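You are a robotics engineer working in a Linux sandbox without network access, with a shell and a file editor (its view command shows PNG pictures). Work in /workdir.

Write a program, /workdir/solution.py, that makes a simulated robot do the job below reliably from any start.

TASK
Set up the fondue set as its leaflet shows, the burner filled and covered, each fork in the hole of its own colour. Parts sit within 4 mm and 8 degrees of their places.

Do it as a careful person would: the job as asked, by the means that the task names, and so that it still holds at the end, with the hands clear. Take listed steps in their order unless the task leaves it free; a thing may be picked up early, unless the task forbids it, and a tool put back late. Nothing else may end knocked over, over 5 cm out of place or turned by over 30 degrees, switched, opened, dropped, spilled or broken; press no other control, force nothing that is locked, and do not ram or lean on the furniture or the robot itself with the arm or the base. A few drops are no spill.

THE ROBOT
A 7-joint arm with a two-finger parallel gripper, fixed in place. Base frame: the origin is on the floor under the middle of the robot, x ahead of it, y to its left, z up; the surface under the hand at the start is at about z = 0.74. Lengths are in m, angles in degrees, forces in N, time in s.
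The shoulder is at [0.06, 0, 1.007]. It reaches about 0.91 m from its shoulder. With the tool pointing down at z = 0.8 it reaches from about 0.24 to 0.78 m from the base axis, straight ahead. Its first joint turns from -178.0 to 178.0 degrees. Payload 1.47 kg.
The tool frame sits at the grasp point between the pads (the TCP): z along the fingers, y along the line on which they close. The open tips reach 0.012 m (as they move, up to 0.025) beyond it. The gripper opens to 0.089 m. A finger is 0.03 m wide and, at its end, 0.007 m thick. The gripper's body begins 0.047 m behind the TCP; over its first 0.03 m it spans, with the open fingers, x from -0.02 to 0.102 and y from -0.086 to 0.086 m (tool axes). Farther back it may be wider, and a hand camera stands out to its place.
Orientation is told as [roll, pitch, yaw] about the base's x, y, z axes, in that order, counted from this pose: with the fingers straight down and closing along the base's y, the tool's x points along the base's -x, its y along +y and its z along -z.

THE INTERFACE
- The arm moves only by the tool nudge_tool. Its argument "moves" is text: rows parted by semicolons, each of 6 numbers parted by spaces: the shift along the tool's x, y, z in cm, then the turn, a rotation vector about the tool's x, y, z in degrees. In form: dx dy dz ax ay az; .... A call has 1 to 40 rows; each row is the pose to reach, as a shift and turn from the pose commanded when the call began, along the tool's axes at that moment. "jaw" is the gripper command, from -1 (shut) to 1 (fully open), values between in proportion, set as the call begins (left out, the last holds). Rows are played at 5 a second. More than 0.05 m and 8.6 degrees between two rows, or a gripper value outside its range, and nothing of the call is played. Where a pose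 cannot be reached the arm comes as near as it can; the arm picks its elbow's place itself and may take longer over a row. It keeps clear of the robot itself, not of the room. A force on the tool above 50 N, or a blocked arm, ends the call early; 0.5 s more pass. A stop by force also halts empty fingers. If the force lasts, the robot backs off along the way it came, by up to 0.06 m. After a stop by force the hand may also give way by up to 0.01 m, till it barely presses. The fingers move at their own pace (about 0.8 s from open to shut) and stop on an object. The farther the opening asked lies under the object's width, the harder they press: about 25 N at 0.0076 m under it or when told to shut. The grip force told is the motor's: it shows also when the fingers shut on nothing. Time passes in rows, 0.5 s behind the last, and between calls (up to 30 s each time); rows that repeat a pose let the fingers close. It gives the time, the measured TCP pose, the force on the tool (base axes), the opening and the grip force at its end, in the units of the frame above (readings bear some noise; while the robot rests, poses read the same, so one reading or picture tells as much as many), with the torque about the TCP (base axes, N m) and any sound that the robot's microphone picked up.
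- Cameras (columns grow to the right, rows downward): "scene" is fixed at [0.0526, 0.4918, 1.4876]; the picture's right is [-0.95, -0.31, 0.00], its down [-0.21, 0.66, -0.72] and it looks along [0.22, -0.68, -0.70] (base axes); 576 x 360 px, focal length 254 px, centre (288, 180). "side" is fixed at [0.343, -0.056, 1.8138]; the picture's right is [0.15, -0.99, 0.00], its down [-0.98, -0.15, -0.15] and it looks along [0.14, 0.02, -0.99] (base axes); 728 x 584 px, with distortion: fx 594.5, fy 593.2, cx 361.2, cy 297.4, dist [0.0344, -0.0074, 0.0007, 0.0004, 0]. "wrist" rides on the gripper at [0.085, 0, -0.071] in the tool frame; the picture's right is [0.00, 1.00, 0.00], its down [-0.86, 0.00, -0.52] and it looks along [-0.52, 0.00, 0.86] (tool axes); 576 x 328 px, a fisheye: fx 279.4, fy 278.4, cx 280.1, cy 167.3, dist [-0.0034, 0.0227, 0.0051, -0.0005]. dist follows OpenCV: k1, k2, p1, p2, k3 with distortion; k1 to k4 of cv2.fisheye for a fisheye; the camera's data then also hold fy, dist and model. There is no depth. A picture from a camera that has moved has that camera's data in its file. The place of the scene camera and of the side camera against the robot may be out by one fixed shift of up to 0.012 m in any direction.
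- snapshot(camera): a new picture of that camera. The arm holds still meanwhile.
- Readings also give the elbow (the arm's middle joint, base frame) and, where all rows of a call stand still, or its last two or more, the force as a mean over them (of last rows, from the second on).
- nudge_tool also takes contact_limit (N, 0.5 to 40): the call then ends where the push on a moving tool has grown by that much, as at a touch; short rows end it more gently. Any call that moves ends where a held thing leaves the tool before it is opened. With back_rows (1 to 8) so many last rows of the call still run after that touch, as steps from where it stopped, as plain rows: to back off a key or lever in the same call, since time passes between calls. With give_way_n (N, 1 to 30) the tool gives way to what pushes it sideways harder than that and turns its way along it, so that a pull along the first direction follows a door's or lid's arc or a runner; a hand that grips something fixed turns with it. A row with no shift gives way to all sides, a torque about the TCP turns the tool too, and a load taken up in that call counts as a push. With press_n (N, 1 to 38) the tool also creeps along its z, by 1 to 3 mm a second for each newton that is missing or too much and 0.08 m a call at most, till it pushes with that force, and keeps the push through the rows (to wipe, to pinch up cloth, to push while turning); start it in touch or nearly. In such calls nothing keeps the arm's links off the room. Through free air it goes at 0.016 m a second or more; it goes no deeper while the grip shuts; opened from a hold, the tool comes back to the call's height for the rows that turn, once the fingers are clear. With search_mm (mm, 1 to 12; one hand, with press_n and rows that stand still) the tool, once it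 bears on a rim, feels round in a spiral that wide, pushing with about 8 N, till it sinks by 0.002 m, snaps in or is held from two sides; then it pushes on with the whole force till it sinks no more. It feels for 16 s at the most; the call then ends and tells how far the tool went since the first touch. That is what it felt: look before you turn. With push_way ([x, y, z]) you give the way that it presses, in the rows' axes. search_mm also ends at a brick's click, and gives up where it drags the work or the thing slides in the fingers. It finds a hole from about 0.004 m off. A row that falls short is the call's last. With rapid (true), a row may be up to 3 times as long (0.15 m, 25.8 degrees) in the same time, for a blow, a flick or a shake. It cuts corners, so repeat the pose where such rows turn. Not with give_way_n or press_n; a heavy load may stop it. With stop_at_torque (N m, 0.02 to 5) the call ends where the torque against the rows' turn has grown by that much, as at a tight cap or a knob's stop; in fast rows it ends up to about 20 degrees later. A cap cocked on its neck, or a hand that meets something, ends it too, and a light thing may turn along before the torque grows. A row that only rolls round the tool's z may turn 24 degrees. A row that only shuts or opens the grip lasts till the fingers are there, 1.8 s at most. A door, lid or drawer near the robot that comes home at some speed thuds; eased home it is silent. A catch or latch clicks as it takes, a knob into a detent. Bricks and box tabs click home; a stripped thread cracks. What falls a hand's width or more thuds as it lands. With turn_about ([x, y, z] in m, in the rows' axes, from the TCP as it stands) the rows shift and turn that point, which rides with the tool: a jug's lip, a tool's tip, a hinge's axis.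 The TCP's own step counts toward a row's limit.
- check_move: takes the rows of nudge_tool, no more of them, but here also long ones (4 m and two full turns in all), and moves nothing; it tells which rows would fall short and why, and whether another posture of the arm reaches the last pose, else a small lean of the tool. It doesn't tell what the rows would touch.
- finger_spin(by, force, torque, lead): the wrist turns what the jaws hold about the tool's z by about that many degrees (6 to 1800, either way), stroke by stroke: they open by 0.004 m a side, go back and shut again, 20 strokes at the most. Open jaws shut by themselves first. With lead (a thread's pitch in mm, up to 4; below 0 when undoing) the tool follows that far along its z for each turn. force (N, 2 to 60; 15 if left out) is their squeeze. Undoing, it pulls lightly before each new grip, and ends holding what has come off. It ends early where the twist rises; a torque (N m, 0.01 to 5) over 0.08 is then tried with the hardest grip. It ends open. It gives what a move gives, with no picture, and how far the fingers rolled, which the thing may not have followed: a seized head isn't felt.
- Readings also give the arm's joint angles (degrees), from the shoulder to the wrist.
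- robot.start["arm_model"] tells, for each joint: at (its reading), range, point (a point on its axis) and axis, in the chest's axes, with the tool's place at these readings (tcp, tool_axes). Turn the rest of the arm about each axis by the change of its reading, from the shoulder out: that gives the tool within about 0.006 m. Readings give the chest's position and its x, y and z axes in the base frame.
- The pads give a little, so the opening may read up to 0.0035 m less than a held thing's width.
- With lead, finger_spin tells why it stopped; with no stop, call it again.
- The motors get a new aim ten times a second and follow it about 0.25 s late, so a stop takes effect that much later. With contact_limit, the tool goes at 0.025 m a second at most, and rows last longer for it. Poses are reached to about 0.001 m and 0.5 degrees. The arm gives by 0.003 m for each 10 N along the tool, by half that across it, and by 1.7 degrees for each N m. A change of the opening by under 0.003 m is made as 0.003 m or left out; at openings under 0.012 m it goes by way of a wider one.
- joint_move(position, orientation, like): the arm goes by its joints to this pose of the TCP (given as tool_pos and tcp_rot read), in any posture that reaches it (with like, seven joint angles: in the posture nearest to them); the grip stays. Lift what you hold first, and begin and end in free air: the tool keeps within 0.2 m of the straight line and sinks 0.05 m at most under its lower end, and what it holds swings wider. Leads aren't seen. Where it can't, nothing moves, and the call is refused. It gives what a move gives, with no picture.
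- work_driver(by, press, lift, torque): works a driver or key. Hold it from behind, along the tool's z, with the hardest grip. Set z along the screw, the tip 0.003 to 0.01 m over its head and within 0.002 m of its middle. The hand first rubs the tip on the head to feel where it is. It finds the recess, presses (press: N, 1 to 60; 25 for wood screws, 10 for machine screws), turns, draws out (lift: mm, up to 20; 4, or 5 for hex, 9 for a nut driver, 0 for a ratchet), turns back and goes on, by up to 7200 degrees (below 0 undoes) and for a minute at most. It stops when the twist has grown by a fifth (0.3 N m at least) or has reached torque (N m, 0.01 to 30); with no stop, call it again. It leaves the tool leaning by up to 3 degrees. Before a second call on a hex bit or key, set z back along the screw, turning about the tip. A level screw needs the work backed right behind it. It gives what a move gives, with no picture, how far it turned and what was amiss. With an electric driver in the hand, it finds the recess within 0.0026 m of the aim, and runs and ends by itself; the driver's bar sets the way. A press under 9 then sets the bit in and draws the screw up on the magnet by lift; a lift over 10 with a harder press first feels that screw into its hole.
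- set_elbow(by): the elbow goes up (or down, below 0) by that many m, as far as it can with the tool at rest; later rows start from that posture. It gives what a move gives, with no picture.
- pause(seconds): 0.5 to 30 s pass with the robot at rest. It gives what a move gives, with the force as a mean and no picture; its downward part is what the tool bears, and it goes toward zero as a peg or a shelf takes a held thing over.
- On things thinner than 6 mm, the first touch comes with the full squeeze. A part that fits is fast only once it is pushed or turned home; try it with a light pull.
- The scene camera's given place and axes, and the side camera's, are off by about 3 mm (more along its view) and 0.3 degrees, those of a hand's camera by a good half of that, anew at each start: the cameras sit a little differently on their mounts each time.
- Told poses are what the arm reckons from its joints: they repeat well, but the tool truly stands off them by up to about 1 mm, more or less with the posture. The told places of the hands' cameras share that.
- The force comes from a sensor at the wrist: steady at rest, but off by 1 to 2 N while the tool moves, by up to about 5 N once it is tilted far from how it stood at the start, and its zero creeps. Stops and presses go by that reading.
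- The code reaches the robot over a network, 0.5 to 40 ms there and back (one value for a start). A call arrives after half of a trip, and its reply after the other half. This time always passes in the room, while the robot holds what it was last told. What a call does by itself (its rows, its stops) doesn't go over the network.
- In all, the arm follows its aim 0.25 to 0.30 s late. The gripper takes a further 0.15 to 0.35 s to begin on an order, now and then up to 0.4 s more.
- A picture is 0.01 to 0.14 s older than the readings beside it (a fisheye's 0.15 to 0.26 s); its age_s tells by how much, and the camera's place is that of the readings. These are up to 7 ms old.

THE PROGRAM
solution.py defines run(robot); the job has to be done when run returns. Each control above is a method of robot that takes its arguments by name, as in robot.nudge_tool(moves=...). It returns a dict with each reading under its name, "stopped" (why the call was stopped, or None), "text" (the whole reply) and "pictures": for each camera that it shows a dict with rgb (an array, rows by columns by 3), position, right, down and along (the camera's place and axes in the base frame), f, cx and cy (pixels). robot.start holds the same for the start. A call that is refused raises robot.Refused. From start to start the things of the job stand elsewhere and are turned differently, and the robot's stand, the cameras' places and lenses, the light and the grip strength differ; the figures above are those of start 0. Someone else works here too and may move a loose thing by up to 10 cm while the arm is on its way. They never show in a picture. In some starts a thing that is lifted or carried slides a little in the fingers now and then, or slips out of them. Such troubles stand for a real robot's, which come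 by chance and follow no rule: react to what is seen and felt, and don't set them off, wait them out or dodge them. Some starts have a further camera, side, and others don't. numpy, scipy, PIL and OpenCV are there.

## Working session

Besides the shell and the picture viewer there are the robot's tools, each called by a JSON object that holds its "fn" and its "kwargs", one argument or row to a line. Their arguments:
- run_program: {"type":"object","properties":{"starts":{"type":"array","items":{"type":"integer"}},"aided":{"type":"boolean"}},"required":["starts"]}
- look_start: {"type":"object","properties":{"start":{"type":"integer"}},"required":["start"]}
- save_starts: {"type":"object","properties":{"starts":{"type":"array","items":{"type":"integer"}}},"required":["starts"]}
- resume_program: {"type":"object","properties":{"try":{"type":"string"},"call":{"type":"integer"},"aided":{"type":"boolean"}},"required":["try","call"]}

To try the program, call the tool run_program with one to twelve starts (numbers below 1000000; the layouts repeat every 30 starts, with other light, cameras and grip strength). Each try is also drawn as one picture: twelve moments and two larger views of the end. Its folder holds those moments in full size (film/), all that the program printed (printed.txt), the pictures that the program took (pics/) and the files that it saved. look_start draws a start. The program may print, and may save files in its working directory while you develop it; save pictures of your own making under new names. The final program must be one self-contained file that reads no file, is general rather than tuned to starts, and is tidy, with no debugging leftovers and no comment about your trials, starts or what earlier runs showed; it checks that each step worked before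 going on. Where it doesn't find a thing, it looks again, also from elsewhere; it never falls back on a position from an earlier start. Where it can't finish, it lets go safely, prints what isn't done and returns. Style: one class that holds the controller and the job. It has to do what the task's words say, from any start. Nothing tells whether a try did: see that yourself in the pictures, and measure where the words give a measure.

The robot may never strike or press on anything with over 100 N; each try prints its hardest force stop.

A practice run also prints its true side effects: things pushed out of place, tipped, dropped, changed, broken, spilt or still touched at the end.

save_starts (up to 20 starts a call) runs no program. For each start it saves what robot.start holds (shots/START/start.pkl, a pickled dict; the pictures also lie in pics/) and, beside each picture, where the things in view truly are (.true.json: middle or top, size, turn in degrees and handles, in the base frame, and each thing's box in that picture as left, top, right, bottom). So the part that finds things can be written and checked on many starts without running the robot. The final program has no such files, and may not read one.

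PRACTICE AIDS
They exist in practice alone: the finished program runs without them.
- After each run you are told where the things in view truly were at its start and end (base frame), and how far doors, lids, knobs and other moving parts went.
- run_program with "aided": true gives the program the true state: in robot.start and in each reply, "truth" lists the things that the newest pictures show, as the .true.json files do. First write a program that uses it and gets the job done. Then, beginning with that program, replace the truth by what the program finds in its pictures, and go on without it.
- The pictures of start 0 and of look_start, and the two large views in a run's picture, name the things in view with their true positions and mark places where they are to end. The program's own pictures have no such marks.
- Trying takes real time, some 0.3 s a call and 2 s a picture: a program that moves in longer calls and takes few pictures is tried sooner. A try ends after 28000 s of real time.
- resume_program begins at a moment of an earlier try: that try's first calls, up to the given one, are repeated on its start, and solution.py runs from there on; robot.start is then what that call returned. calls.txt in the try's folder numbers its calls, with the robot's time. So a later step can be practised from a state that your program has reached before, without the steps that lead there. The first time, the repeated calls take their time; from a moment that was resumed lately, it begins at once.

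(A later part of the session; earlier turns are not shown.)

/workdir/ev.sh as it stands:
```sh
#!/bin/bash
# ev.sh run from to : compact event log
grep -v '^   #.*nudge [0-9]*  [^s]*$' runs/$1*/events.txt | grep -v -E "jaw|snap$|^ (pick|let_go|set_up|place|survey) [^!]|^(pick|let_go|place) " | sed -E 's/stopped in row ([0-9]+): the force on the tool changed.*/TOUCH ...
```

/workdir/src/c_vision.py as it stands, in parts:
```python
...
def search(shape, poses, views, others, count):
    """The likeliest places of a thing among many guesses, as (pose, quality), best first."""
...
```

```bash
cd /workdir; ./ev.sh 019_start5 | tail -40; cat runs/019_start5/printed.txt; cat dbg.py; cat tab.txt | head -50
```

```text
 find fork ring [704.1 170.1 765.6] l0 h0 ERR [0.1 0.1 0.6] tilt 0 yaw -90 True 0.64 5.3s
 find pot ring [579.8 260.3 758. ] l0 h0 ERR [-10.2 0.3 0. ] tilt 0 yaw -90 True 0.66 0.15 3.8s
 find fuel gel [ 743.5 -233.4 767.2] l0 h0 ERR [0.5 0.6 0.2] tilt 0 yaw -101 True 0.63 1.1s
 find collar [ 436.7 -219.9 762.2] l22 h0 ERR [0.7 0.1 0.2] tilt 21 yaw -155 True 0.63 1.3s
 find snuffer [ 585. -104.3 764.1] l0 h0 ERR [-0. -0.3 0.1] tilt 0 yaw -23 True 0.73 0.28 0.12 0.14 0.51 4.5s
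 find burner cup [ 492.4 -116.5 764.3] l0 h0 ERR [0.4 0.5 0.3] tilt 0 yaw 151 True 0.53 0.23 0.19 0.22 0.2 6.0s
set_up burner cup ...
 choose_grip burner cup [ 492.4 -116.5 764.3] l0 h0 ERR [0.4 0.5 0.3] tilt 0 yaw 151 pitch 0 open 70 0.6s
 look_around burner cup [ 492. -116.9 764.3] l0 h0 ERR [0. 0.1 0.3] tilt 0 yaw 151 e0.53 e0.58 0.52 e0.66 e0.61 0.2s
 look_around burner cup [ 491.9 -117.2 764.3] l0 h0 ERR [-0.1 -0.2 0.3] tilt 0 yaw 151 e0.54 e0.59 0.45 e0.59 e0.46 0.3s
 #39 t86 feel32 [ 492.4 -117.2 781.2] [ 0.2 0. 164.9] w70.0 F [-0.1 0. 0.3] J3 12 J7 5 
 feel left 0.6 0.0s
 gauge burner cup [549.7 60.1 795.1] l0 h15 ERR [-0.3 0.1 0.1] tilt 0 yaw 166 in hand [-0.5 0. 29.3] far [-13.7 0.8 -16.4] 7 e0.60 e0.22 0.2s
 #49 t99 feel18 [550.7 60.4 790.5] [ 0. 0.1 179.9] w50.2 F [ 0. -0.1 0.8] J3 19 J7 15 TOUCH 15
 feel left 7.1 0.0s
 check burner cup [550.3 59.3 773.3] l0 h15 ERR [ 0.3 -0.7 0.3] tilt 0 yaw 166 0.51 e0.64 0.2s
set_up fuel gel ...
 choose_grip fuel gel [ 743.5 -233.4 767.2] l0 h0 ERR [0.5 0.6 0.2] tilt 0 yaw -101 pitch 20 open 61 0.9s
 look_around fuel gel [ 743.7 -233.2 767.2] l0 h0 ERR [0.7 0.8 0.2] tilt 0 yaw -101 e0.77 e0.80 0.78 e0.58 e0.64 e0.62 0.2s
 look_around fuel gel [ 743.8 -233.1 767.2] l0 h0 ERR [0.8 0.9 0.2] tilt 0 yaw -101 e0.72 e0.78 0.77 e0.50 0.3s
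 #66 t127 feel23 [ 740.6 -239.1 796.8] [ 0.1 -19.8 60. ] w62.0 F [0. 0.3 0.6] J3 4 J7 88 
 feel left 0.3 0.0s
 place !! there is no clear way []
recover fuel gel ...
 #71 t140 feel39 [ 740.9 -239. 796.7] [ -0.2 -19.9 60.1] w40.9 F [-0.1 0.1 0.8] J3 3 J7 88 TOUCH 37
 feel left 7.1 0.0s
 recover fuel gel [ 744.3 -233.2 767.3] l0 h0 ERR [1.3 0.8 0.3] tilt 0 yaw -101 0.0s
 pick !! there is no clear way []
recover fuel gel ...
 recover fuel gel [ 744.3 -233.2 767.3] l0 h0 ERR [1.3 0.8 0.3] tilt 0 yaw -101 0.0s
 pick !! there is no clear way []
recover fuel gel ...
 recover fuel gel [ 744.3 -233.2 767.3] l0 h0 ERR [1.3 0.8 0.3] tilt 0 yaw -101 0.0s
 pick !! there is no clear way []
recover fuel gel ...
 recover fuel gel [ 744.3 -233.2 767.3] l0 h0 ERR [1.3 0.8 0.3] tilt 0 yaw -101 0.0s
 pick !! there is no clear way []
recover fuel gel ...
 recover fuel gel [ 744.3 -233.2 767.3] l0 h0 ERR [1.3 0.8 0.3] tilt 0 yaw -101 0.0s
 set_up !! the fuel gel could not be set up []
fuel gel: there is no clear way
fuel gel: there is no clear way
fuel gel: there is no clear way
fuel gel: there is no clear way
fuel gel: there is no clear way
Stopped: the fuel gel could not be set up. Not done: fuel gel, collar, snuffer, leg 1, leg 2, leg 3, pot ring, pot, fork ring, blue fork, white fork, green fork, purple fork, yellow fork, red fork.
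calls 83 pics 16 t 158.7 cpu 52
from lib import *
MAP={'burner cup':'burner cup','fuel gel':'fuel gel insert','collar':'brass burner collar','snuffer':'snuffer','pot ring':'iron pot ring','pot':'fondue pot','fork ring':'fork ring'}
def tname(n): return MAP.get(n) or ('iron leg' if n.startswith('leg') else n.replace(' fork',' fondue fork'))
PARTS={p.name:p for p in make_parts()}
def rundir(r): return sorted(glob.glob(f'/workdir/runs/{r}*'))[0]
def snaps(r): return {s['n']:s for s in pickle.load(open(rundir(r)+'/snaps.pkl','rb'))}
def view(r,n,S=None,mount=None):
    S=S or snaps(r); s=S[n]; f=sorted(glob.glob(rundir(r)+'/pics/*_wrist.png'),key=lambda f:int(os.path.basename(f).split('_')[0]))[1+sorted(S).index(n)]; pic=geo.load(f)
    v=make_view(pic,s['tool'],s['width'],S[max(S)]['mount'] if mount is None else mount); v.rgb=pic['rgb']; v.snap=s; v.n=n; return v
def things(s,but=()):
    T=[Record(shape=PLATE,pose=s['plate'],name='plate')]+[Record(shape=sh,pose=p,name='f') for sh,p in zip((LEAFLET,RACK,HOLDER),s['furniture'])]
    return T+[Record(shape=PARTS[n].shape,pose=p[0],name=n) for n,p in s['parts'].items() if p[0] is not None and n not in but]
if __name__=='__main__':
    r=sys.argv[1]; S=snaps(r); ims=[]; k=float(os.environ.get('K',1.3))
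    for n in map(int,sys.argv[2:]):
        v=view(r,n,S); T=things(v.snap)
        im=overlay(v,[(t.shape,t.pose) for t in T if t.name!='f'] if not os.environ.get('RAW') else [],k=k); cv2.putText(im,str(n),(5,20),0,0.7,(0,255,255),2); ims.append(im)
    sheet(ims,int(os.environ.get('C',2)))
== 0 [0.4502, -0.1065, 1.0197] ['scene', 'wrist', 'side'] [-0.0001, 0.0001, 1.0069] ['time_s', 'things']
    blue fork [0.73, -0.215, 0.821] [0.014, 0.014, 0.131] -90.0 [0.756, 0.887] 
    brass burner collar [0.643, -0.298, 0.764] [0.057, 0.057, 0.025] 68.0 [0.752, 0.777] 
    burner cup [0.488, -0.315, 0.764] [0.05, 0.05, 0.024] 2.0 [0.752, 0.776] 
    pot [0.711, 0.366, 0.785] [0.152, 0.114, 0.067] -172.0 [0.752, 0.819] 
    fork ring [0.704, 0.12, 0.765] [0.116, 0.116, 0.027] -90.0 [0.752, 0.779] 
    fuel gel insert [0.565, -0.322, 0.767] [0.041, 0.041, 0.03] 10.0 [0.752, 0.782] 
    green fork [0.68, -0.125, 0.821] [0.014, 0.014, 0.131] -90.0 [0.756, 0.887] 
    iron leg [0.48, 0.175, 0.805] [0.017, 0.017, 0.1] -90.0 [0.755, 0.855] 
    iron leg [0.48, 0.225, 0.805] [0.017, 0.017, 0.1] -90.0 [0.755, 0.855] 
    iron leg [0.48, 0.275, 0.805] [0.017, 0.017, 0.1] -90.0 [0.755, 0.855] 
    iron pot ring [0.59, 0.21, 0.758] [0.142, 0.141, 0.012] -90.0 [0.752, 0.764] 
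    purple fork [0.73, -0.125, 0.821] [0.014, 0.014, 0.131] -90.0 [0.756, 0.887] 
    red fork [0.73, -0.17, 0.821] [0.014, 0.014, 0.131] -90.0 [0.756, 0.887] 
    snuffer [0.448, -0.141, 0.764] [0.044, 0.044, 0.024] -27.0 [0.752, 0.777] 
    white fork [0.68, -0.17, 0.821] [0.014, 0.014, 0.131] -90.0 [0.756, 0.887] 
    yellow fork [0.68, -0.215, 0.821] [0.014, 0.014, 0.131] -90.0 [0.756, 0.887] 
== 1 [0.4484, 0.2904, 1.0254] ['scene', 'wrist', 'side'] [0.0001, 0.0002, 1.0069] ['time_s', 'things']
    blue fork [0.73, -0.115, 0.821] [0.014, 0.014, 0.131] -90.0 [0.756, 0.887] 
    brass burner collar [0.487, -0.095, 0.764] [0.057, 0.057, 0.025] 89.0 [0.752, 0.777] 
    burner cup [0.756, 0.077, 0.764] [0.05, 0.05, 0.024] 165.0 [0.752, 0.776] 
    pot [0.706, 0.487, 0.782] [0.152, 0.114, 0.067] 27.0 [0.73, 0.834] 
    fork ring [0.704, 0.22, 0.765] [0.116, 0.116, 0.027] -90.0 [0.752, 0.779] 
    fuel gel insert [0.745, -0.209, 0.767] [0.041, 0.041, 0.03] 137.0 [0.752, 0.782] 
    green fork [0.68, -0.025, 0.821] [0.014, 0.014, 0.131] -90.0 [0.756, 0.887] 
    iron leg [0.48, 0.275, 0.805] [0.017, 0.017, 0.1] -90.0 [0.755, 0.855] 
    iron leg [0.48, 0.325, 0.805] [0.017, 0.017, 0.1] -90.0 [0.755, 0.855] 
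    iron leg [0.48, 0.375, 0.805] [0.017, 0.017, 0.1] -90.0 [0.755, 0.855] 
    iron pot ring [0.59, 0.31, 0.758] [0.142, 0.141, 0.012] -90.0 [0.752, 0.764] 
    purple fork [0.73, -0.025, 0.821] [0.014, 0.014, 0.131] -90.0 [0.756, 0.887] 
    red fork [0.73, -0.07, 0.821] [0.014, 0.014, 0.131] -90.0 [0.756, 0.887] 
    snuffer [0.623, -0.184, 0.764] [0.044, 0.044, 0.024] -84.0 [0.752, 0.776] 
    white fork [0.68, -0.07, 0.821] [0.014, 0.014, 0.131] -90.0 [0.756, 0.887] 
    yellow fork [0.68, -0.115, 0.821] [0.014, 0.014, 0.131] -90.0 [0.756, 0.887] 
== 2 [0.3849, -0.0704, 1.0756] ['scene', 'wrist', 'side'] [0.0002, 0.0, 1.007] ['time_s', 'things']
    blue fork [0.73, -0.065, 0.821] [0.014, 0.014, 0.131] -90.0 [0.756, 0.887] 
    brass burner collar [0.721, 0.084, 0.764] [0.057, 0.057, 0.025] -170.0 [0.752, 0.777] 
    burner cup [0.499, -0.031, 0.764] [0.05, 0.05, 0.024] -124.0 [0.752, 0.776] 
    pot [0.702, 0.438, 0.785] [0.152, 0.114, 0.067] -90.0 [0.752, 0.819] 
    fork ring [0.704, 0.27, 0.765] [0.116, 0.116, 0.027] -90.0 [0.752, 0.779] 
    fuel gel insert [0.475, -0.104, 0.767] [0.041, 0.041, 0.03] -105.0 [0.752, 0.782] 
    green fork [0.68, 0.025, 0.821] [0.014, 0.014, 0.131] -90.0 [0.756, 0.887] 
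    iron leg [0.48, 0.325, 0.805] [0.017, 0.017, 0.1] -90.0 [0.755, 0.855] 
    iron leg [0.48, 0.375, 0.805] [0.017, 0.017, 0.1] -90.0 [0.755, 0.855] 
    iron leg [0.48, 0.425, 0.805] [0.017, 0.017, 0.1] -90.0 [0.755, 0.855] 
    iron pot ring [0.59, 0.36, 0.758] [0.142, 0.141, 0.012] -90.0 [0.752, 0.764] 
    purple fork [0.73, 0.025, 0.821] [0.014, 0.014, 0.131] -90.0 [0.756, 0.887] 
    red fork [0.73, -0.02, 0.821] [0.014, 0.014, 0.131] -90.0 [0.756, 0.887] 
    snuffer [0.613, -0.168, 0.764] [0.044, 0.044, 0.024] 115.0 [0.752, 0.776] 
    white fork [0.68, -0.02, 0.821] [0.014, 0.014, 0.131] -90.0 [0.756, 0.887] 
```

```bash
cd /workdir; export OMP_NUM_THREADS=1; grep -n "snap" runs/019_start13/events.txt | tail -12; sed -n '/set_up blue fork/,/#309/p' runs/019_start13/events.txt | cut -c1-170
```

```text
419:   #261 snap
423:   #264 snap
436:   #273 snap
450:   #282 snap
459:   #286 snap
463:   #289 snap
476:   #298 snap
484:   #304 snap
548:   #351 snap
558:   #356 snap
568:   #361 snap
578:   #366 snap
set_up blue fork ...
pick blue fork ...
 choose_grip blue fork [ 730.6 -215.1  820.8] l0 h-0 ERR [ 0.6 -0.1 -0.2] tilt 0 yaw -90 pitch 10 open 28  0.4s
   #283 t485 nudge 3 {'jaw': -0.364} [ 550.7    9.2 1033.8] [  -0.2   -0.2 -179.4] w28.4 F [ 0.8 -0.5 -0.1] J3 94 J7 -13 
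   #284 t489 nudge 12  [ 727.6 -215.4  982.9] [   0.1   10.2 -150. ] w28.4 F [ 0.7 -0.2 -0.2] J3 92 J7 -69 
   #285 t490 nudge 2  [ 727. -216.  983.] [   0.1   10.3 -150.2] w28.4 F [ 0.8 -0.4 -0.3] J3 92 J7 -69 
   #286 snap
 look_around blue fork [ 731.8 -213.8  820.8] l0 h-0 ERR [ 1.8  1.2 -0.2] tilt 0 yaw -90  e0.74 e0.79 0.75 e0.63 e0.72 e0.74 e0.67 e0.63 0.2s
   #287 t492 nudge 6  [ 729.6 -214.8  923.5] [   0.3    9.9 -150. ] w28.4 F [ 0.8 -0.5 -0.2] J3 93 J7 -73 
   #288 t493 nudge 2  [ 729.2 -215.4  923.4] [   0.3    9.9 -150.1] w28.4 F [ 0.6 -0.4  0.1] J3 93 J7 -73 
   #289 snap
 look_around blue fork [ 731.8 -213.8  820.8] l0 h-0 ERR [ 1.8  1.2 -0.2] tilt 0 yaw -90  e0.31 e0.71 0.75 e0.50 e0.70 e0.73 e0.77 e0.57 0.2s
   #290 t494 nudge 1  [ 729.2 -215.4  923.4] [   0.3    9.9 -150.1] w28.4 F [ 0.8 -0.6  0. ] J3 93 J7 -73 
   #291 t502 nudge 38 {'contact_limit': 4} [ 730.2 -215.1  884.1] [  -0.4   10.  -150.2] w28.4 F [ 0.9 -0.6  0. ] J3 94 J7 -75 
 feel  left 0.4  0.0s
   #292 t504 nudge 3 {'jaw': -1.0} [ 730.2 -215.2  884. ] [  -0.4   10.  -150.2] w14.5 F [ 0.8 -0.7  0.3] J3 94 J7 -75 
   #293 t505 nudge 3  [ 730.1 -215.5  900.6] [  -0.4   10.  -150.2] w14.5 F [ 0.7 -0.5 -0.5] J3 94 J7 -74 
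 pick blue fork [ 731.8 -214.   837.2] l0 h-0 ERR [ 1.8  1.  16.2] tilt 0 yaw -90   1.0s
place blue fork ...
   #294 t507 nudge 6  [ 729.  -214.8  978.8] [   0.1   10.2 -150.2] w14.5 F [ 0.8 -0.5 -0.5] J3 93 J7 -69 
   #295 t511 nudge 15  [ 548.3   48.1 1262.4] [  -0.1   10.  -149.8] w14.5 F [ 0.9 -0.6 -0.3] J3 65 J7 -53 
   #296 t513 nudge 9  [ 547.7   45.2 1083.9] [   0.4    9.9 -149.8] w14.5 F [ 0.8 -0.9 -0.2] J3 58 J7 -70 
   #297 t514 nudge 2  [ 547.6   45.7 1083.1] [   0.4    9.9 -149.7] w14.5 F [ 0.8 -0.6 -0.4] J3 58 J7 -70 
   #298 snap
 gauge blue fork [ 543.4   41.6 1009.9] l7 h0 ERR [ -4.6  -3.4 -11.1] tilt 0 yaw -90 in hand [-36.8  -0.1 133.7] far [-9.4  0.9  8.3] 7 e0.37 e0.52 0.2s
   #299 t515 nudge 1  [ 547.    48.1 1092.6] [   0.8   16.6 -150.1] w14.5 F [ 1.1 -0.3 -0.7] J3 56 J7 -70 
   #300 t516 nudge 3  [ 547.2   47.7 1081.9] [   0.8   16.6 -150.1] w14.5 F [ 0.9 -0.7 -0.4] J3 57 J7 -71 
   #301 t520 nudge 38 {'contact_limit': 4} [ 546.5   48.1 1052.4] [   0.9   16.6 -149.6] w14.5 F [ 1.1 -0.7  0.4] J3 59 J7 -72 stopped in row 17: the force on the tool ch
 feel  left 51.7  0.0s
   #302 t522 nudge 5  [ 546.6   48.  1093.2] [   0.8   16.6 -150.1] w14.5 F [ 1.  -0.7 -0.5] J3 56 J7 -70 
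   #303 t523 nudge 2  [ 546.7   48.2 1092.8] [   0.8   16.5 -150. ] w14.5 F [ 0.8 -0.8 -0.6] J3 56 J7 -70 
   #304 snap
 gauge blue fork [ 549.9   48.4 1019.5] l0 h-0 ERR [ -3.1  -2.6 -10.5] tilt 7 yaw -90 in hand [-36.8  -0.3 133.6] far [ 6.  -0.3 -9.1] 5 e0.49 e0.60 0.1s
   #305 t524 nudge 1  [ 547.2   49.  1092.4] [   0.8   16.5 -149.5] w14.5 F [ 0.7 -0.8 -0.8] J3 56 J7 -70 
   #306 t525 nudge 3  [ 546.8   48.  1081.6] [   0.8   16.5 -149.5] w14.5 F [ 0.6 -0.6 -0.4] J3 57 J7 -71 
   #307 t529 nudge 39 {'contact_limit': 4} [ 547.    48.6 1052.7] [   0.8   16.5 -149.5] w14.5 F [ 0.7 -0.8  0.6] J3 59 J7 -72 stopped in row 17: the force on the tool ch
 feel  left 52.1  0.0s
   #308 t530 nudge 4  [ 546.5   48.4 1092.5] [   0.6   16.9 -150.1] w14.5 F [ 0.8 -0.8 -0.6] J3 56 J7 -70 
   #309 t531 nudge 1  [ 547.2   48.  1092.1] [   0.9   16.5 -150.1] w14.5 F [ 0.6 -1.  -0.5] J3 56 J7 -70 
```

```bash
cd /workdir; export OMP_NUM_THREADS=1; K=1.6 python dbg.py 019_start13 286 289 298 304
```

```text
(no output)
```

View /workdir/v/m.png

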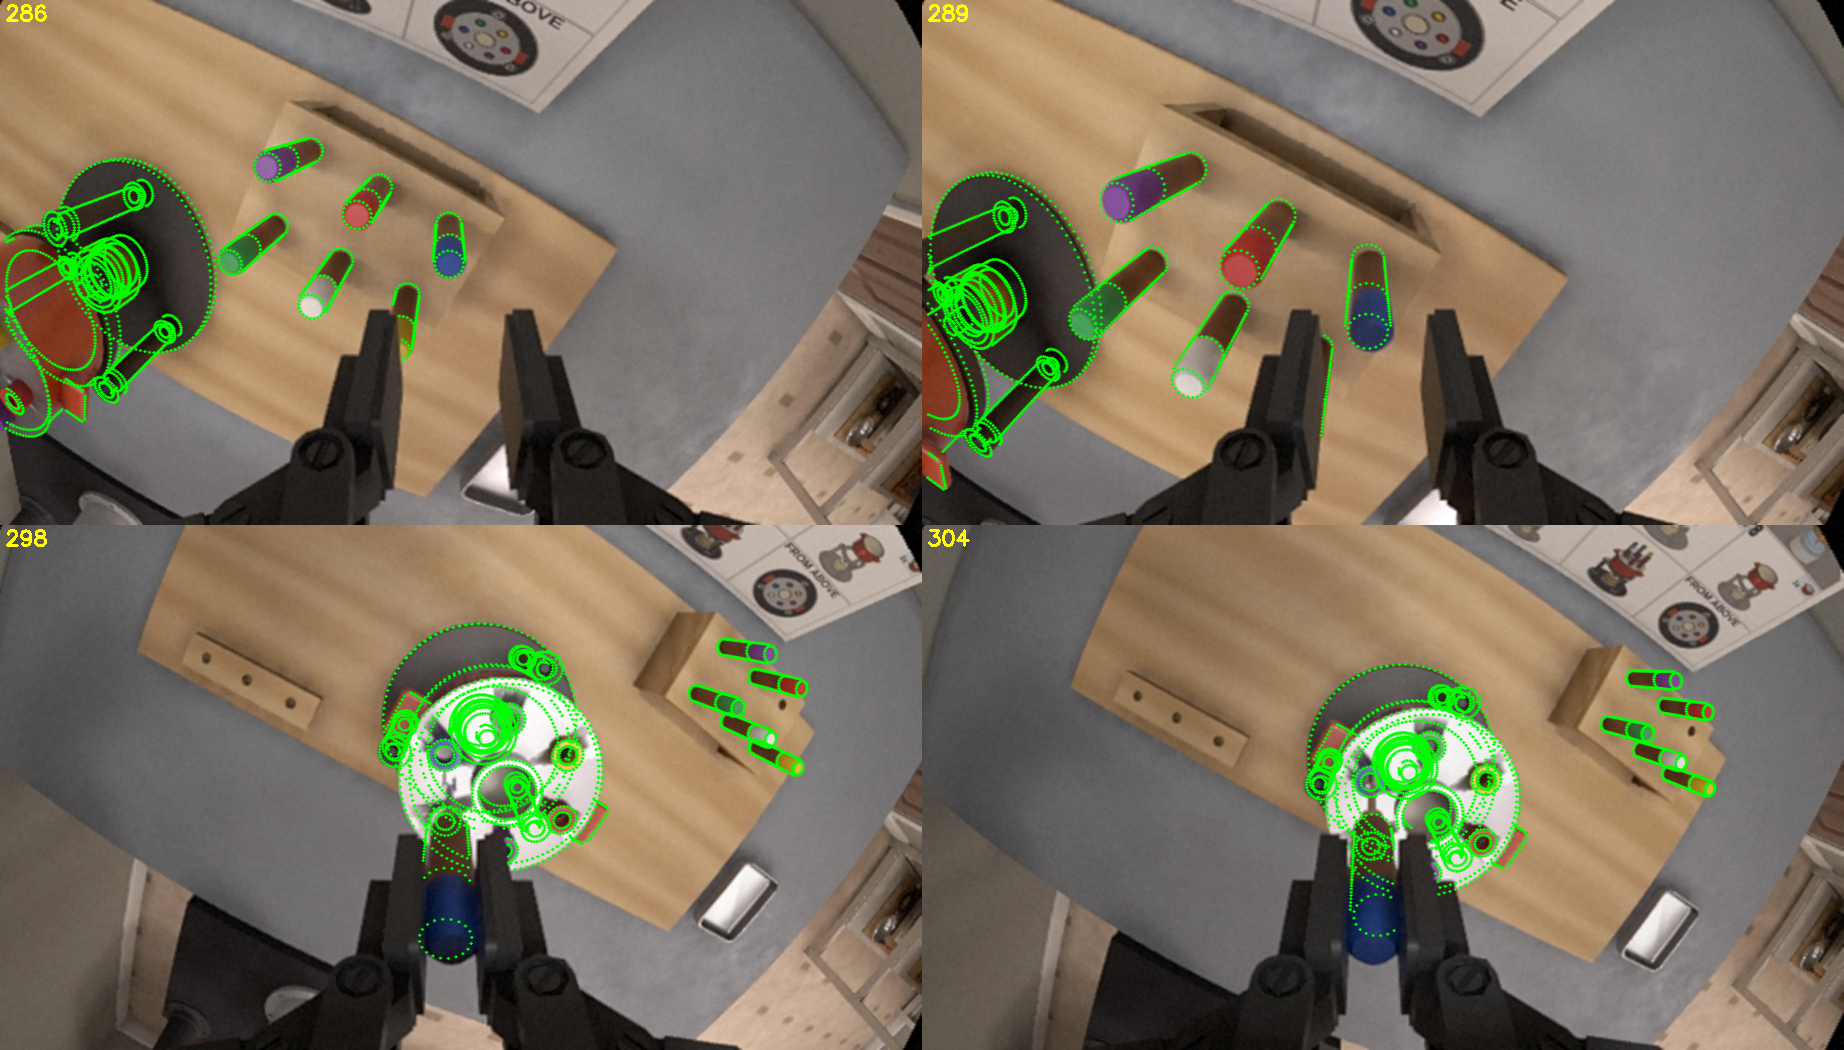

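```bash
cd /workdir; grep -h "gauge" runs/01[789]*/events.txt | cut -c1-175 | awk '{print}' | grep -v "^gauge" | sed -E 's/ +/ /g' | awk -F'ERR' '{print $1" ERR"$2}' | python3 -c "
import sys,re
for l in sys.stdin:
    m=re.search(r'ERR \[([^\]]*)\] tilt (\d+)',l)
    if not m: continue
    e=[float(x) for x in m.group(1).split()]
    mm=re.findall(r'e(0\.\d+)',l)
    if 'ring' in l and 'pot ring' in l: e[0]+=10
    big=max(map(abs,e))>2.2 or int(m.group(2))>2 or (len(mm)>1 and float(mm[1])>1.25*float(mm[0]))
    if big: print(l.strip())
"; grep -n -i "left the tool" runs/0*/events.txt | cut -c1-260
```

```text
gauge pot ring [550.8 8.5 884.6] l2 h-0  ERR [-9.2 0.5 0.6] tilt 2 yaw -90 in hand [ -0. -52.2 28.2] far [0.1 1.6 1.7] 2 e0.33 e0.56 0.2s
gauge pot [551.6 10.7 913.8] l1 h0  ERR [-0.4 -0.3 0.8] tilt 2 yaw 90 in hand [ 0.1 54.7 65.7] far [ 1. -0.6 2.7] 2 e0.49 e0.64 0.2s
gauge yellow fork [ 587.7 -8.7 1019.7] l0 h0  ERR [-1.3 2.3 -1.3] tilt 0 yaw -90 in hand [ -0.5 0.4 128.9] far [-13.2 -0.6 13.4] 17 e0.51 e0.50 0.1s
gauge pot [551.2 11.2 913.3] l0 h0  ERR [-0.8 -0.8 0.3] tilt 1 yaw -98 in hand [ 0.8 55.4 65. ] far [ 2. -0.3 2.7] 1 e0.49 e0.62 0.2s
gauge snuffer [547.6 158.1 833.9] l0 h30  ERR [-2.4 -0.9 -2.1] tilt 1 yaw 149 in hand [-0.8 0.4 36.6] far [ 0.2 0.8 -4.1] 14 e0.52 e0.54 0.1s
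gauge leg 1 [618.8 159.8 839.6] l0 h-30  ERR [-5.2 -1.2 -0.4] tilt 0 yaw -120 in hand [ 0.2 -0.8 86.9] far [12.5 0.9 0.6] 12 e0.39 e0.47 0.1s
gauge leg 1 [618.5 159.9 839.6] l0 h-45  ERR [-5.5 -0.1 -0.4] tilt 1 yaw -135 in hand [ 0.2 -0.7 87.1] far [ 7.2 0.5 -12.1] 4 e0.42 e0.52 0.1s
gauge leg 2 [513. 99. 838.9] l0 h-45  ERR [-1. -0. -0.1] tilt 1 yaw -135 in hand [ 0.2 0.2 87.1] far [-4.9 0.5 13. ] 2 e0.39 e0.53 0.1s
gauge pot ring [549. 58.7 884.4] l0 h-0  ERR [-10. -0.3 1.4] tilt 1 yaw -89 in hand [ -0.4 -53.1 27. ] far [-1. 1. 2.5] 2 e0.46 e0.59 0.2s
gauge pot [548.2 63.3 914.5] l2 h0  ERR [-0.8 0.3 -0.5] tilt 2 yaw -90 in hand [-21.6 54.2 60.2] far [-2.6 -1.4 -1.2] 2 e0.46 e0.75 0.2s
gauge blue fork [ 550.4 100.2 1019.1] l0 h-0  ERR [-0.6 0.2 1.1] tilt 1 yaw -90 in hand [-20.4 -0.3 127.2] far [-1.4 -0.5 1.2] 3 e0.51 e0.64 0.1s
gauge pot ring [552.3 -92.3 885. ] l1 h-0  ERR [-8.7 -0.3 -0. ] tilt 0 yaw -90 in hand [ 0.5 -51.8 27.2] far [0.6 2.2 0.7] 1 e0.28 e0.55 0.2s
gauge red fork [ 550.9 -128.8 1019.8] l0 h0  ERR [-0.1 0.2 -5.2] tilt 2 yaw -90 in hand [-20.2 -0.1 126.7] far [ 7.1 -0.3 -15.8] 11 e0.37 e0.43 0.1s
gauge pot ring [551. 7. 883.7] l2 h0  ERR [-10. -0. -0.3] tilt 2 yaw -90 in hand [ 0.2 -51.8 28.8] far [0.2 2. 2.4] 2 e0.15 e0.56 0.2s
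gauge blue fork [ 543.4 41.6 1009.9] l7 h0  ERR [ -4.6 -3.4 -11.1] tilt 0 yaw -90 in hand [-36.8 -0.1 133.7] far [-9.4 0.9 8.3] 7 e0.37 e0.52 0.2s
gauge blue fork [ 549.9 48.4 1019.5] l0 h-0  ERR [ -3.1 -2.6 -10.5] tilt 7 yaw -90 in hand [-36.8 -0.3 133.6] far [ 6. -0.3 -9.1] 5 e0.49 e0.60 0.1s
gauge pot [548.9 10. 914.1] l0 h1  ERR [ 0.9 -0. 2.1] tilt 1 yaw -90 in hand [-0.6 54.5 65.4] far [-2.2 1.4 6.3] 2 e0.50 e0.63 0.2s
gauge pot ring [549.1 208.3 882.9] l3 h0  ERR [-9.9 -0.7 -0.1] tilt 3 yaw -90 in hand [ -1.1 -52.4 29.4] far [-0.9 1.3 2.9] 3 e0.35 e0.59 0.2s
gauge pot [548. 213.2 913.3] l1 h-0  ERR [-1. 0.2 0.3] tilt 1 yaw 88 in hand [-30.2 56.3 58.9] far [-4. 0.3 0.1] 1 e0.39 e0.71 0.2s
gauge green fork [ 582.5 228.4 1019.6] l0 h-0  ERR [-2.5 -0.6 -1.4] tilt 1 yaw -90 in hand [ -0.4 -0.1 128.4] far [-2.5 -0.6 1.4] 16 e0.54 e0.42 0.2s
gauge purple fork [ 514.8 189.4 1027.4] l7 h0  ERR [-0.2 -0.6 1.4] tilt 4 yaw -90 in hand [ -7.9 -0.5 120.5] far [-0.3 0.5 -7.7] 7 e0.38 e0.65 0.2s
gauge red fork [ 549.5 170.2 1019.1] l0 h0  ERR [-2.5 0.2 -1.9] tilt 1 yaw -90 in hand [ -0.3 -0.1 128.6] far [-6.8 -0.3 10.1] 14 e0.61 e0.61 0.2s
gauge pot ring [550.9 58.5 881.7] l1 h0  ERR [-9.1 0.5 -1.3] tilt 2 yaw -90 in hand [ -0.1 -52.2 30.2] far [-0.1 1.7 3.7] 1 e0.17 e0.52 0.2s
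runs/018_start2/events.txt:355:   #225 t373 nudge 9  [509.9 240.1 889.5] [   0.1    0.2 -162. ] w0.0 F [-0.3  0.2 -0.2] J3 28 J7 16 stopped in row 9: the held thing left the tool; the commanded pose is now the measured one
runs/018_start25/events.txt:152:   #94 t174 nudge 11  [ 742.1 -416.2  848.5] [  -0.1   42.1 -164.9] w22.0 F [0.2 0.  0.1] J3 19 J7 -73 stopped in row 4: the held thing left the tool; the commanded pose is now the measured one
runs/018_start25/events.txt:180:   #111 t204 nudge 11  [ 741.9 -416.7  862.4] [  -0.1   42.  -165.3] w44.7 F [ 0.  -0.2 -0.2] J3 20 J7 -72 stopped in row 5: the held thing left the tool; the commanded pose is now the measured one
runs/019_start22/events.txt:148:   #90 t164 nudge 5  [700.3 -63.  811.2] [  0.1   0.1 -90.1] w3.6 F [ 0.3 -0.3 -0.4] J3 21 J7 -86 stopped in row 1: the held thing left the tool; the commanded pose is now the measured one
runs/019_start22/events.txt:175:   #106 t192 nudge 5  [701.5 -62.7 860.6] [  0.2   0.  -90.2] w15.6 F [-0.4  0.1 -0.3] J3 20 J7 -87 stopped in row 4: the held thing left the tool; the commanded pose is now the measured one
runs/019_start22/events.txt:283:   #173 t299 nudge 9  [556.7  84.5 875.4] [   0.     0.  -151.2] w0.0 F [ 0.1 -0.6  0. ] J3 12 J7 -17 stopped in row 5: the held thing left the tool; the commanded pose is now the measured one
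```

```bash
cd /workdir; export OMP_NUM_THREADS=1; (python t_plan.py $(seq 0 14) > v/p0.txt &  python t_plan.py $(seq 15 29) > v/p1.txt; wait); cat v/p0.txt v/p1.txt | python3 -c "
import sys
for l in sys.stdin:
    p=l.strip().split(' | '); print(p[0].split()[0],p[0].split()[1],[x for x in p if '**' in x], [x for x in p if x.startswith('pot ') and not x.startswith('pot  ')])
"; ./ev.sh 019_start23 | grep -i " pot " | tail -8; grep -E "^== |  pot " tab.txt | paste - - | awk '{print $2, $(NF-9),$(NF-8),$(NF-7),$(NF-2)}' | tr '\n' ';'
```

```text
0 12s [] ['pot 0/24/30 h174']
1 13s ['**blue fork there is no clear way**'] ['pot 29/24/30 h189']
2 12s [] ['pot 9/24/30 h189']
3 12s [] ['pot 29/24/30 h159']
4 12s [] ['pot 0/24/30 h188']
5 12s ['**fuel gel there is no clear way**'] ['pot 29/24/30 h159']
6 12s [] ['pot 20/24/30 h174']
7 11s [] ['pot 20/24/30 h159']
8 12s ['**blue fork there is no clear way**'] ['pot 9/24/30 h189']
9 13s [] ['pot 20/24/30 h188']
10 11s [] ['pot 0/24/30 h188']
11 12s ['11 12s **burner cup there is no clear way**'] ['pot 20/24/30 h174']
12 12s [] ['pot 0/24/30 h188']
13 11s [] ['pot 0/24/30 h159']
14 12s ['**pot there is no room to grip it**'] []
15 12s [] ['pot 0/24/30 h188']
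16 13s ['**snuffer there is no clear way**'] ['pot 0/24/30 h188']
17 11s [] ['pot 0/24/30 h159']
18 12s [] ['pot 29/24/30 h189']
19 12s ['**blue fork there is no clear way**'] ['pot 0/24/30 h188']
20 12s ['20 12s **burner cup there is no clear way**'] ['pot 0/24/30 h159']
21 12s [] ['pot 20/24/30 h189']
 recover pot [778.1 372.2 784.7] l15 h100 ERR [0.1 0.2 1.7] tilt 14 yaw 10 0.0s
 find pot [778.1 372.3 784.7] l15 h100 ERR [0.1 0.3 1.7] tilt 14 yaw 10 True 0.68 0.64 0.68 0.6s
recover pot ...
 recover pot [778.1 372.3 784.7] l15 h100 ERR [0.1 0.3 1.7] tilt 14 yaw 10 0.0s
 find pot [778.2 372.3 784.7] l15 h100 ERR [0.2 0.3 1.7] tilt 14 yaw 10 True 0.67 0.64 0.68 0.6s
recover pot ...
 recover pot [778.2 372.3 784.7] l15 h100 ERR [0.2 0.3 1.7] tilt 14 yaw 10 0.0s
 set_up !! the pot could not be set up []
0 pot [0.711, 0.366, -172.0;1 pot [0.706, 0.487, 27.0;2 pot [0.702, 0.438, -90.0;3 pot [0.717, 0.434, -171.0;4 pot [0.702, 0.388, -90.0;5 pot [0.717, 0.437, -9.0;6 pot [0.763, 0.387, -120.0;7 pot [0.725, 0.386, -24.0;8 pot [0.595, 0.486, -179.0;9 pot [0.702, 0.488, -90.0;10 pot [0.702, 0.288, -90.0;11 pot [0.764, 0.358, 96.0;12 pot [0.702, 0.338, -90.0;13 pot [0.637, 0.38, -12.0;14 pot [0.775, 0.329, -72.0;15 pot [0.702, 0.388, -90.0;16 pot [0.702, 0.388, -90.0;17 pot [0.629, 0.384, -19.0;18 pot [0.673, 0.568, -168.0;19 pot [0.702, 0.388, -90.0;20 pot [0.662, 0.385, 3.0;21 pot [0.73, 0.416, 5.0;22 pot [0.782, 0.339, -111.0;23 pot [0.778, 0.372, 10.0;24 pot [0.702, 0.488, -90.0;25 pot [0.613, 0.287, 173.0;26 pot [0.596, 0.367, 173.0;27 pot [0.654, 0.457, -179.0;28 pot [0.702, 0.488, -90.0;29 pot [0.702, 0.338, -90.0;Traceback (most recent call last):
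  File "/workdir/t_plan.py", line 29, in <module>
    j.width=o; high=raised(tool,np.array([0.11,0.08,0.05])); j.route(high[posture(j.arm,high)[1]][0])
                                                                     ~~~~~~~~~~~~~~~~~~~~~~~~~~~~^^^
IndexError: index 0 is out of bounds for axis 0 with size 0
```

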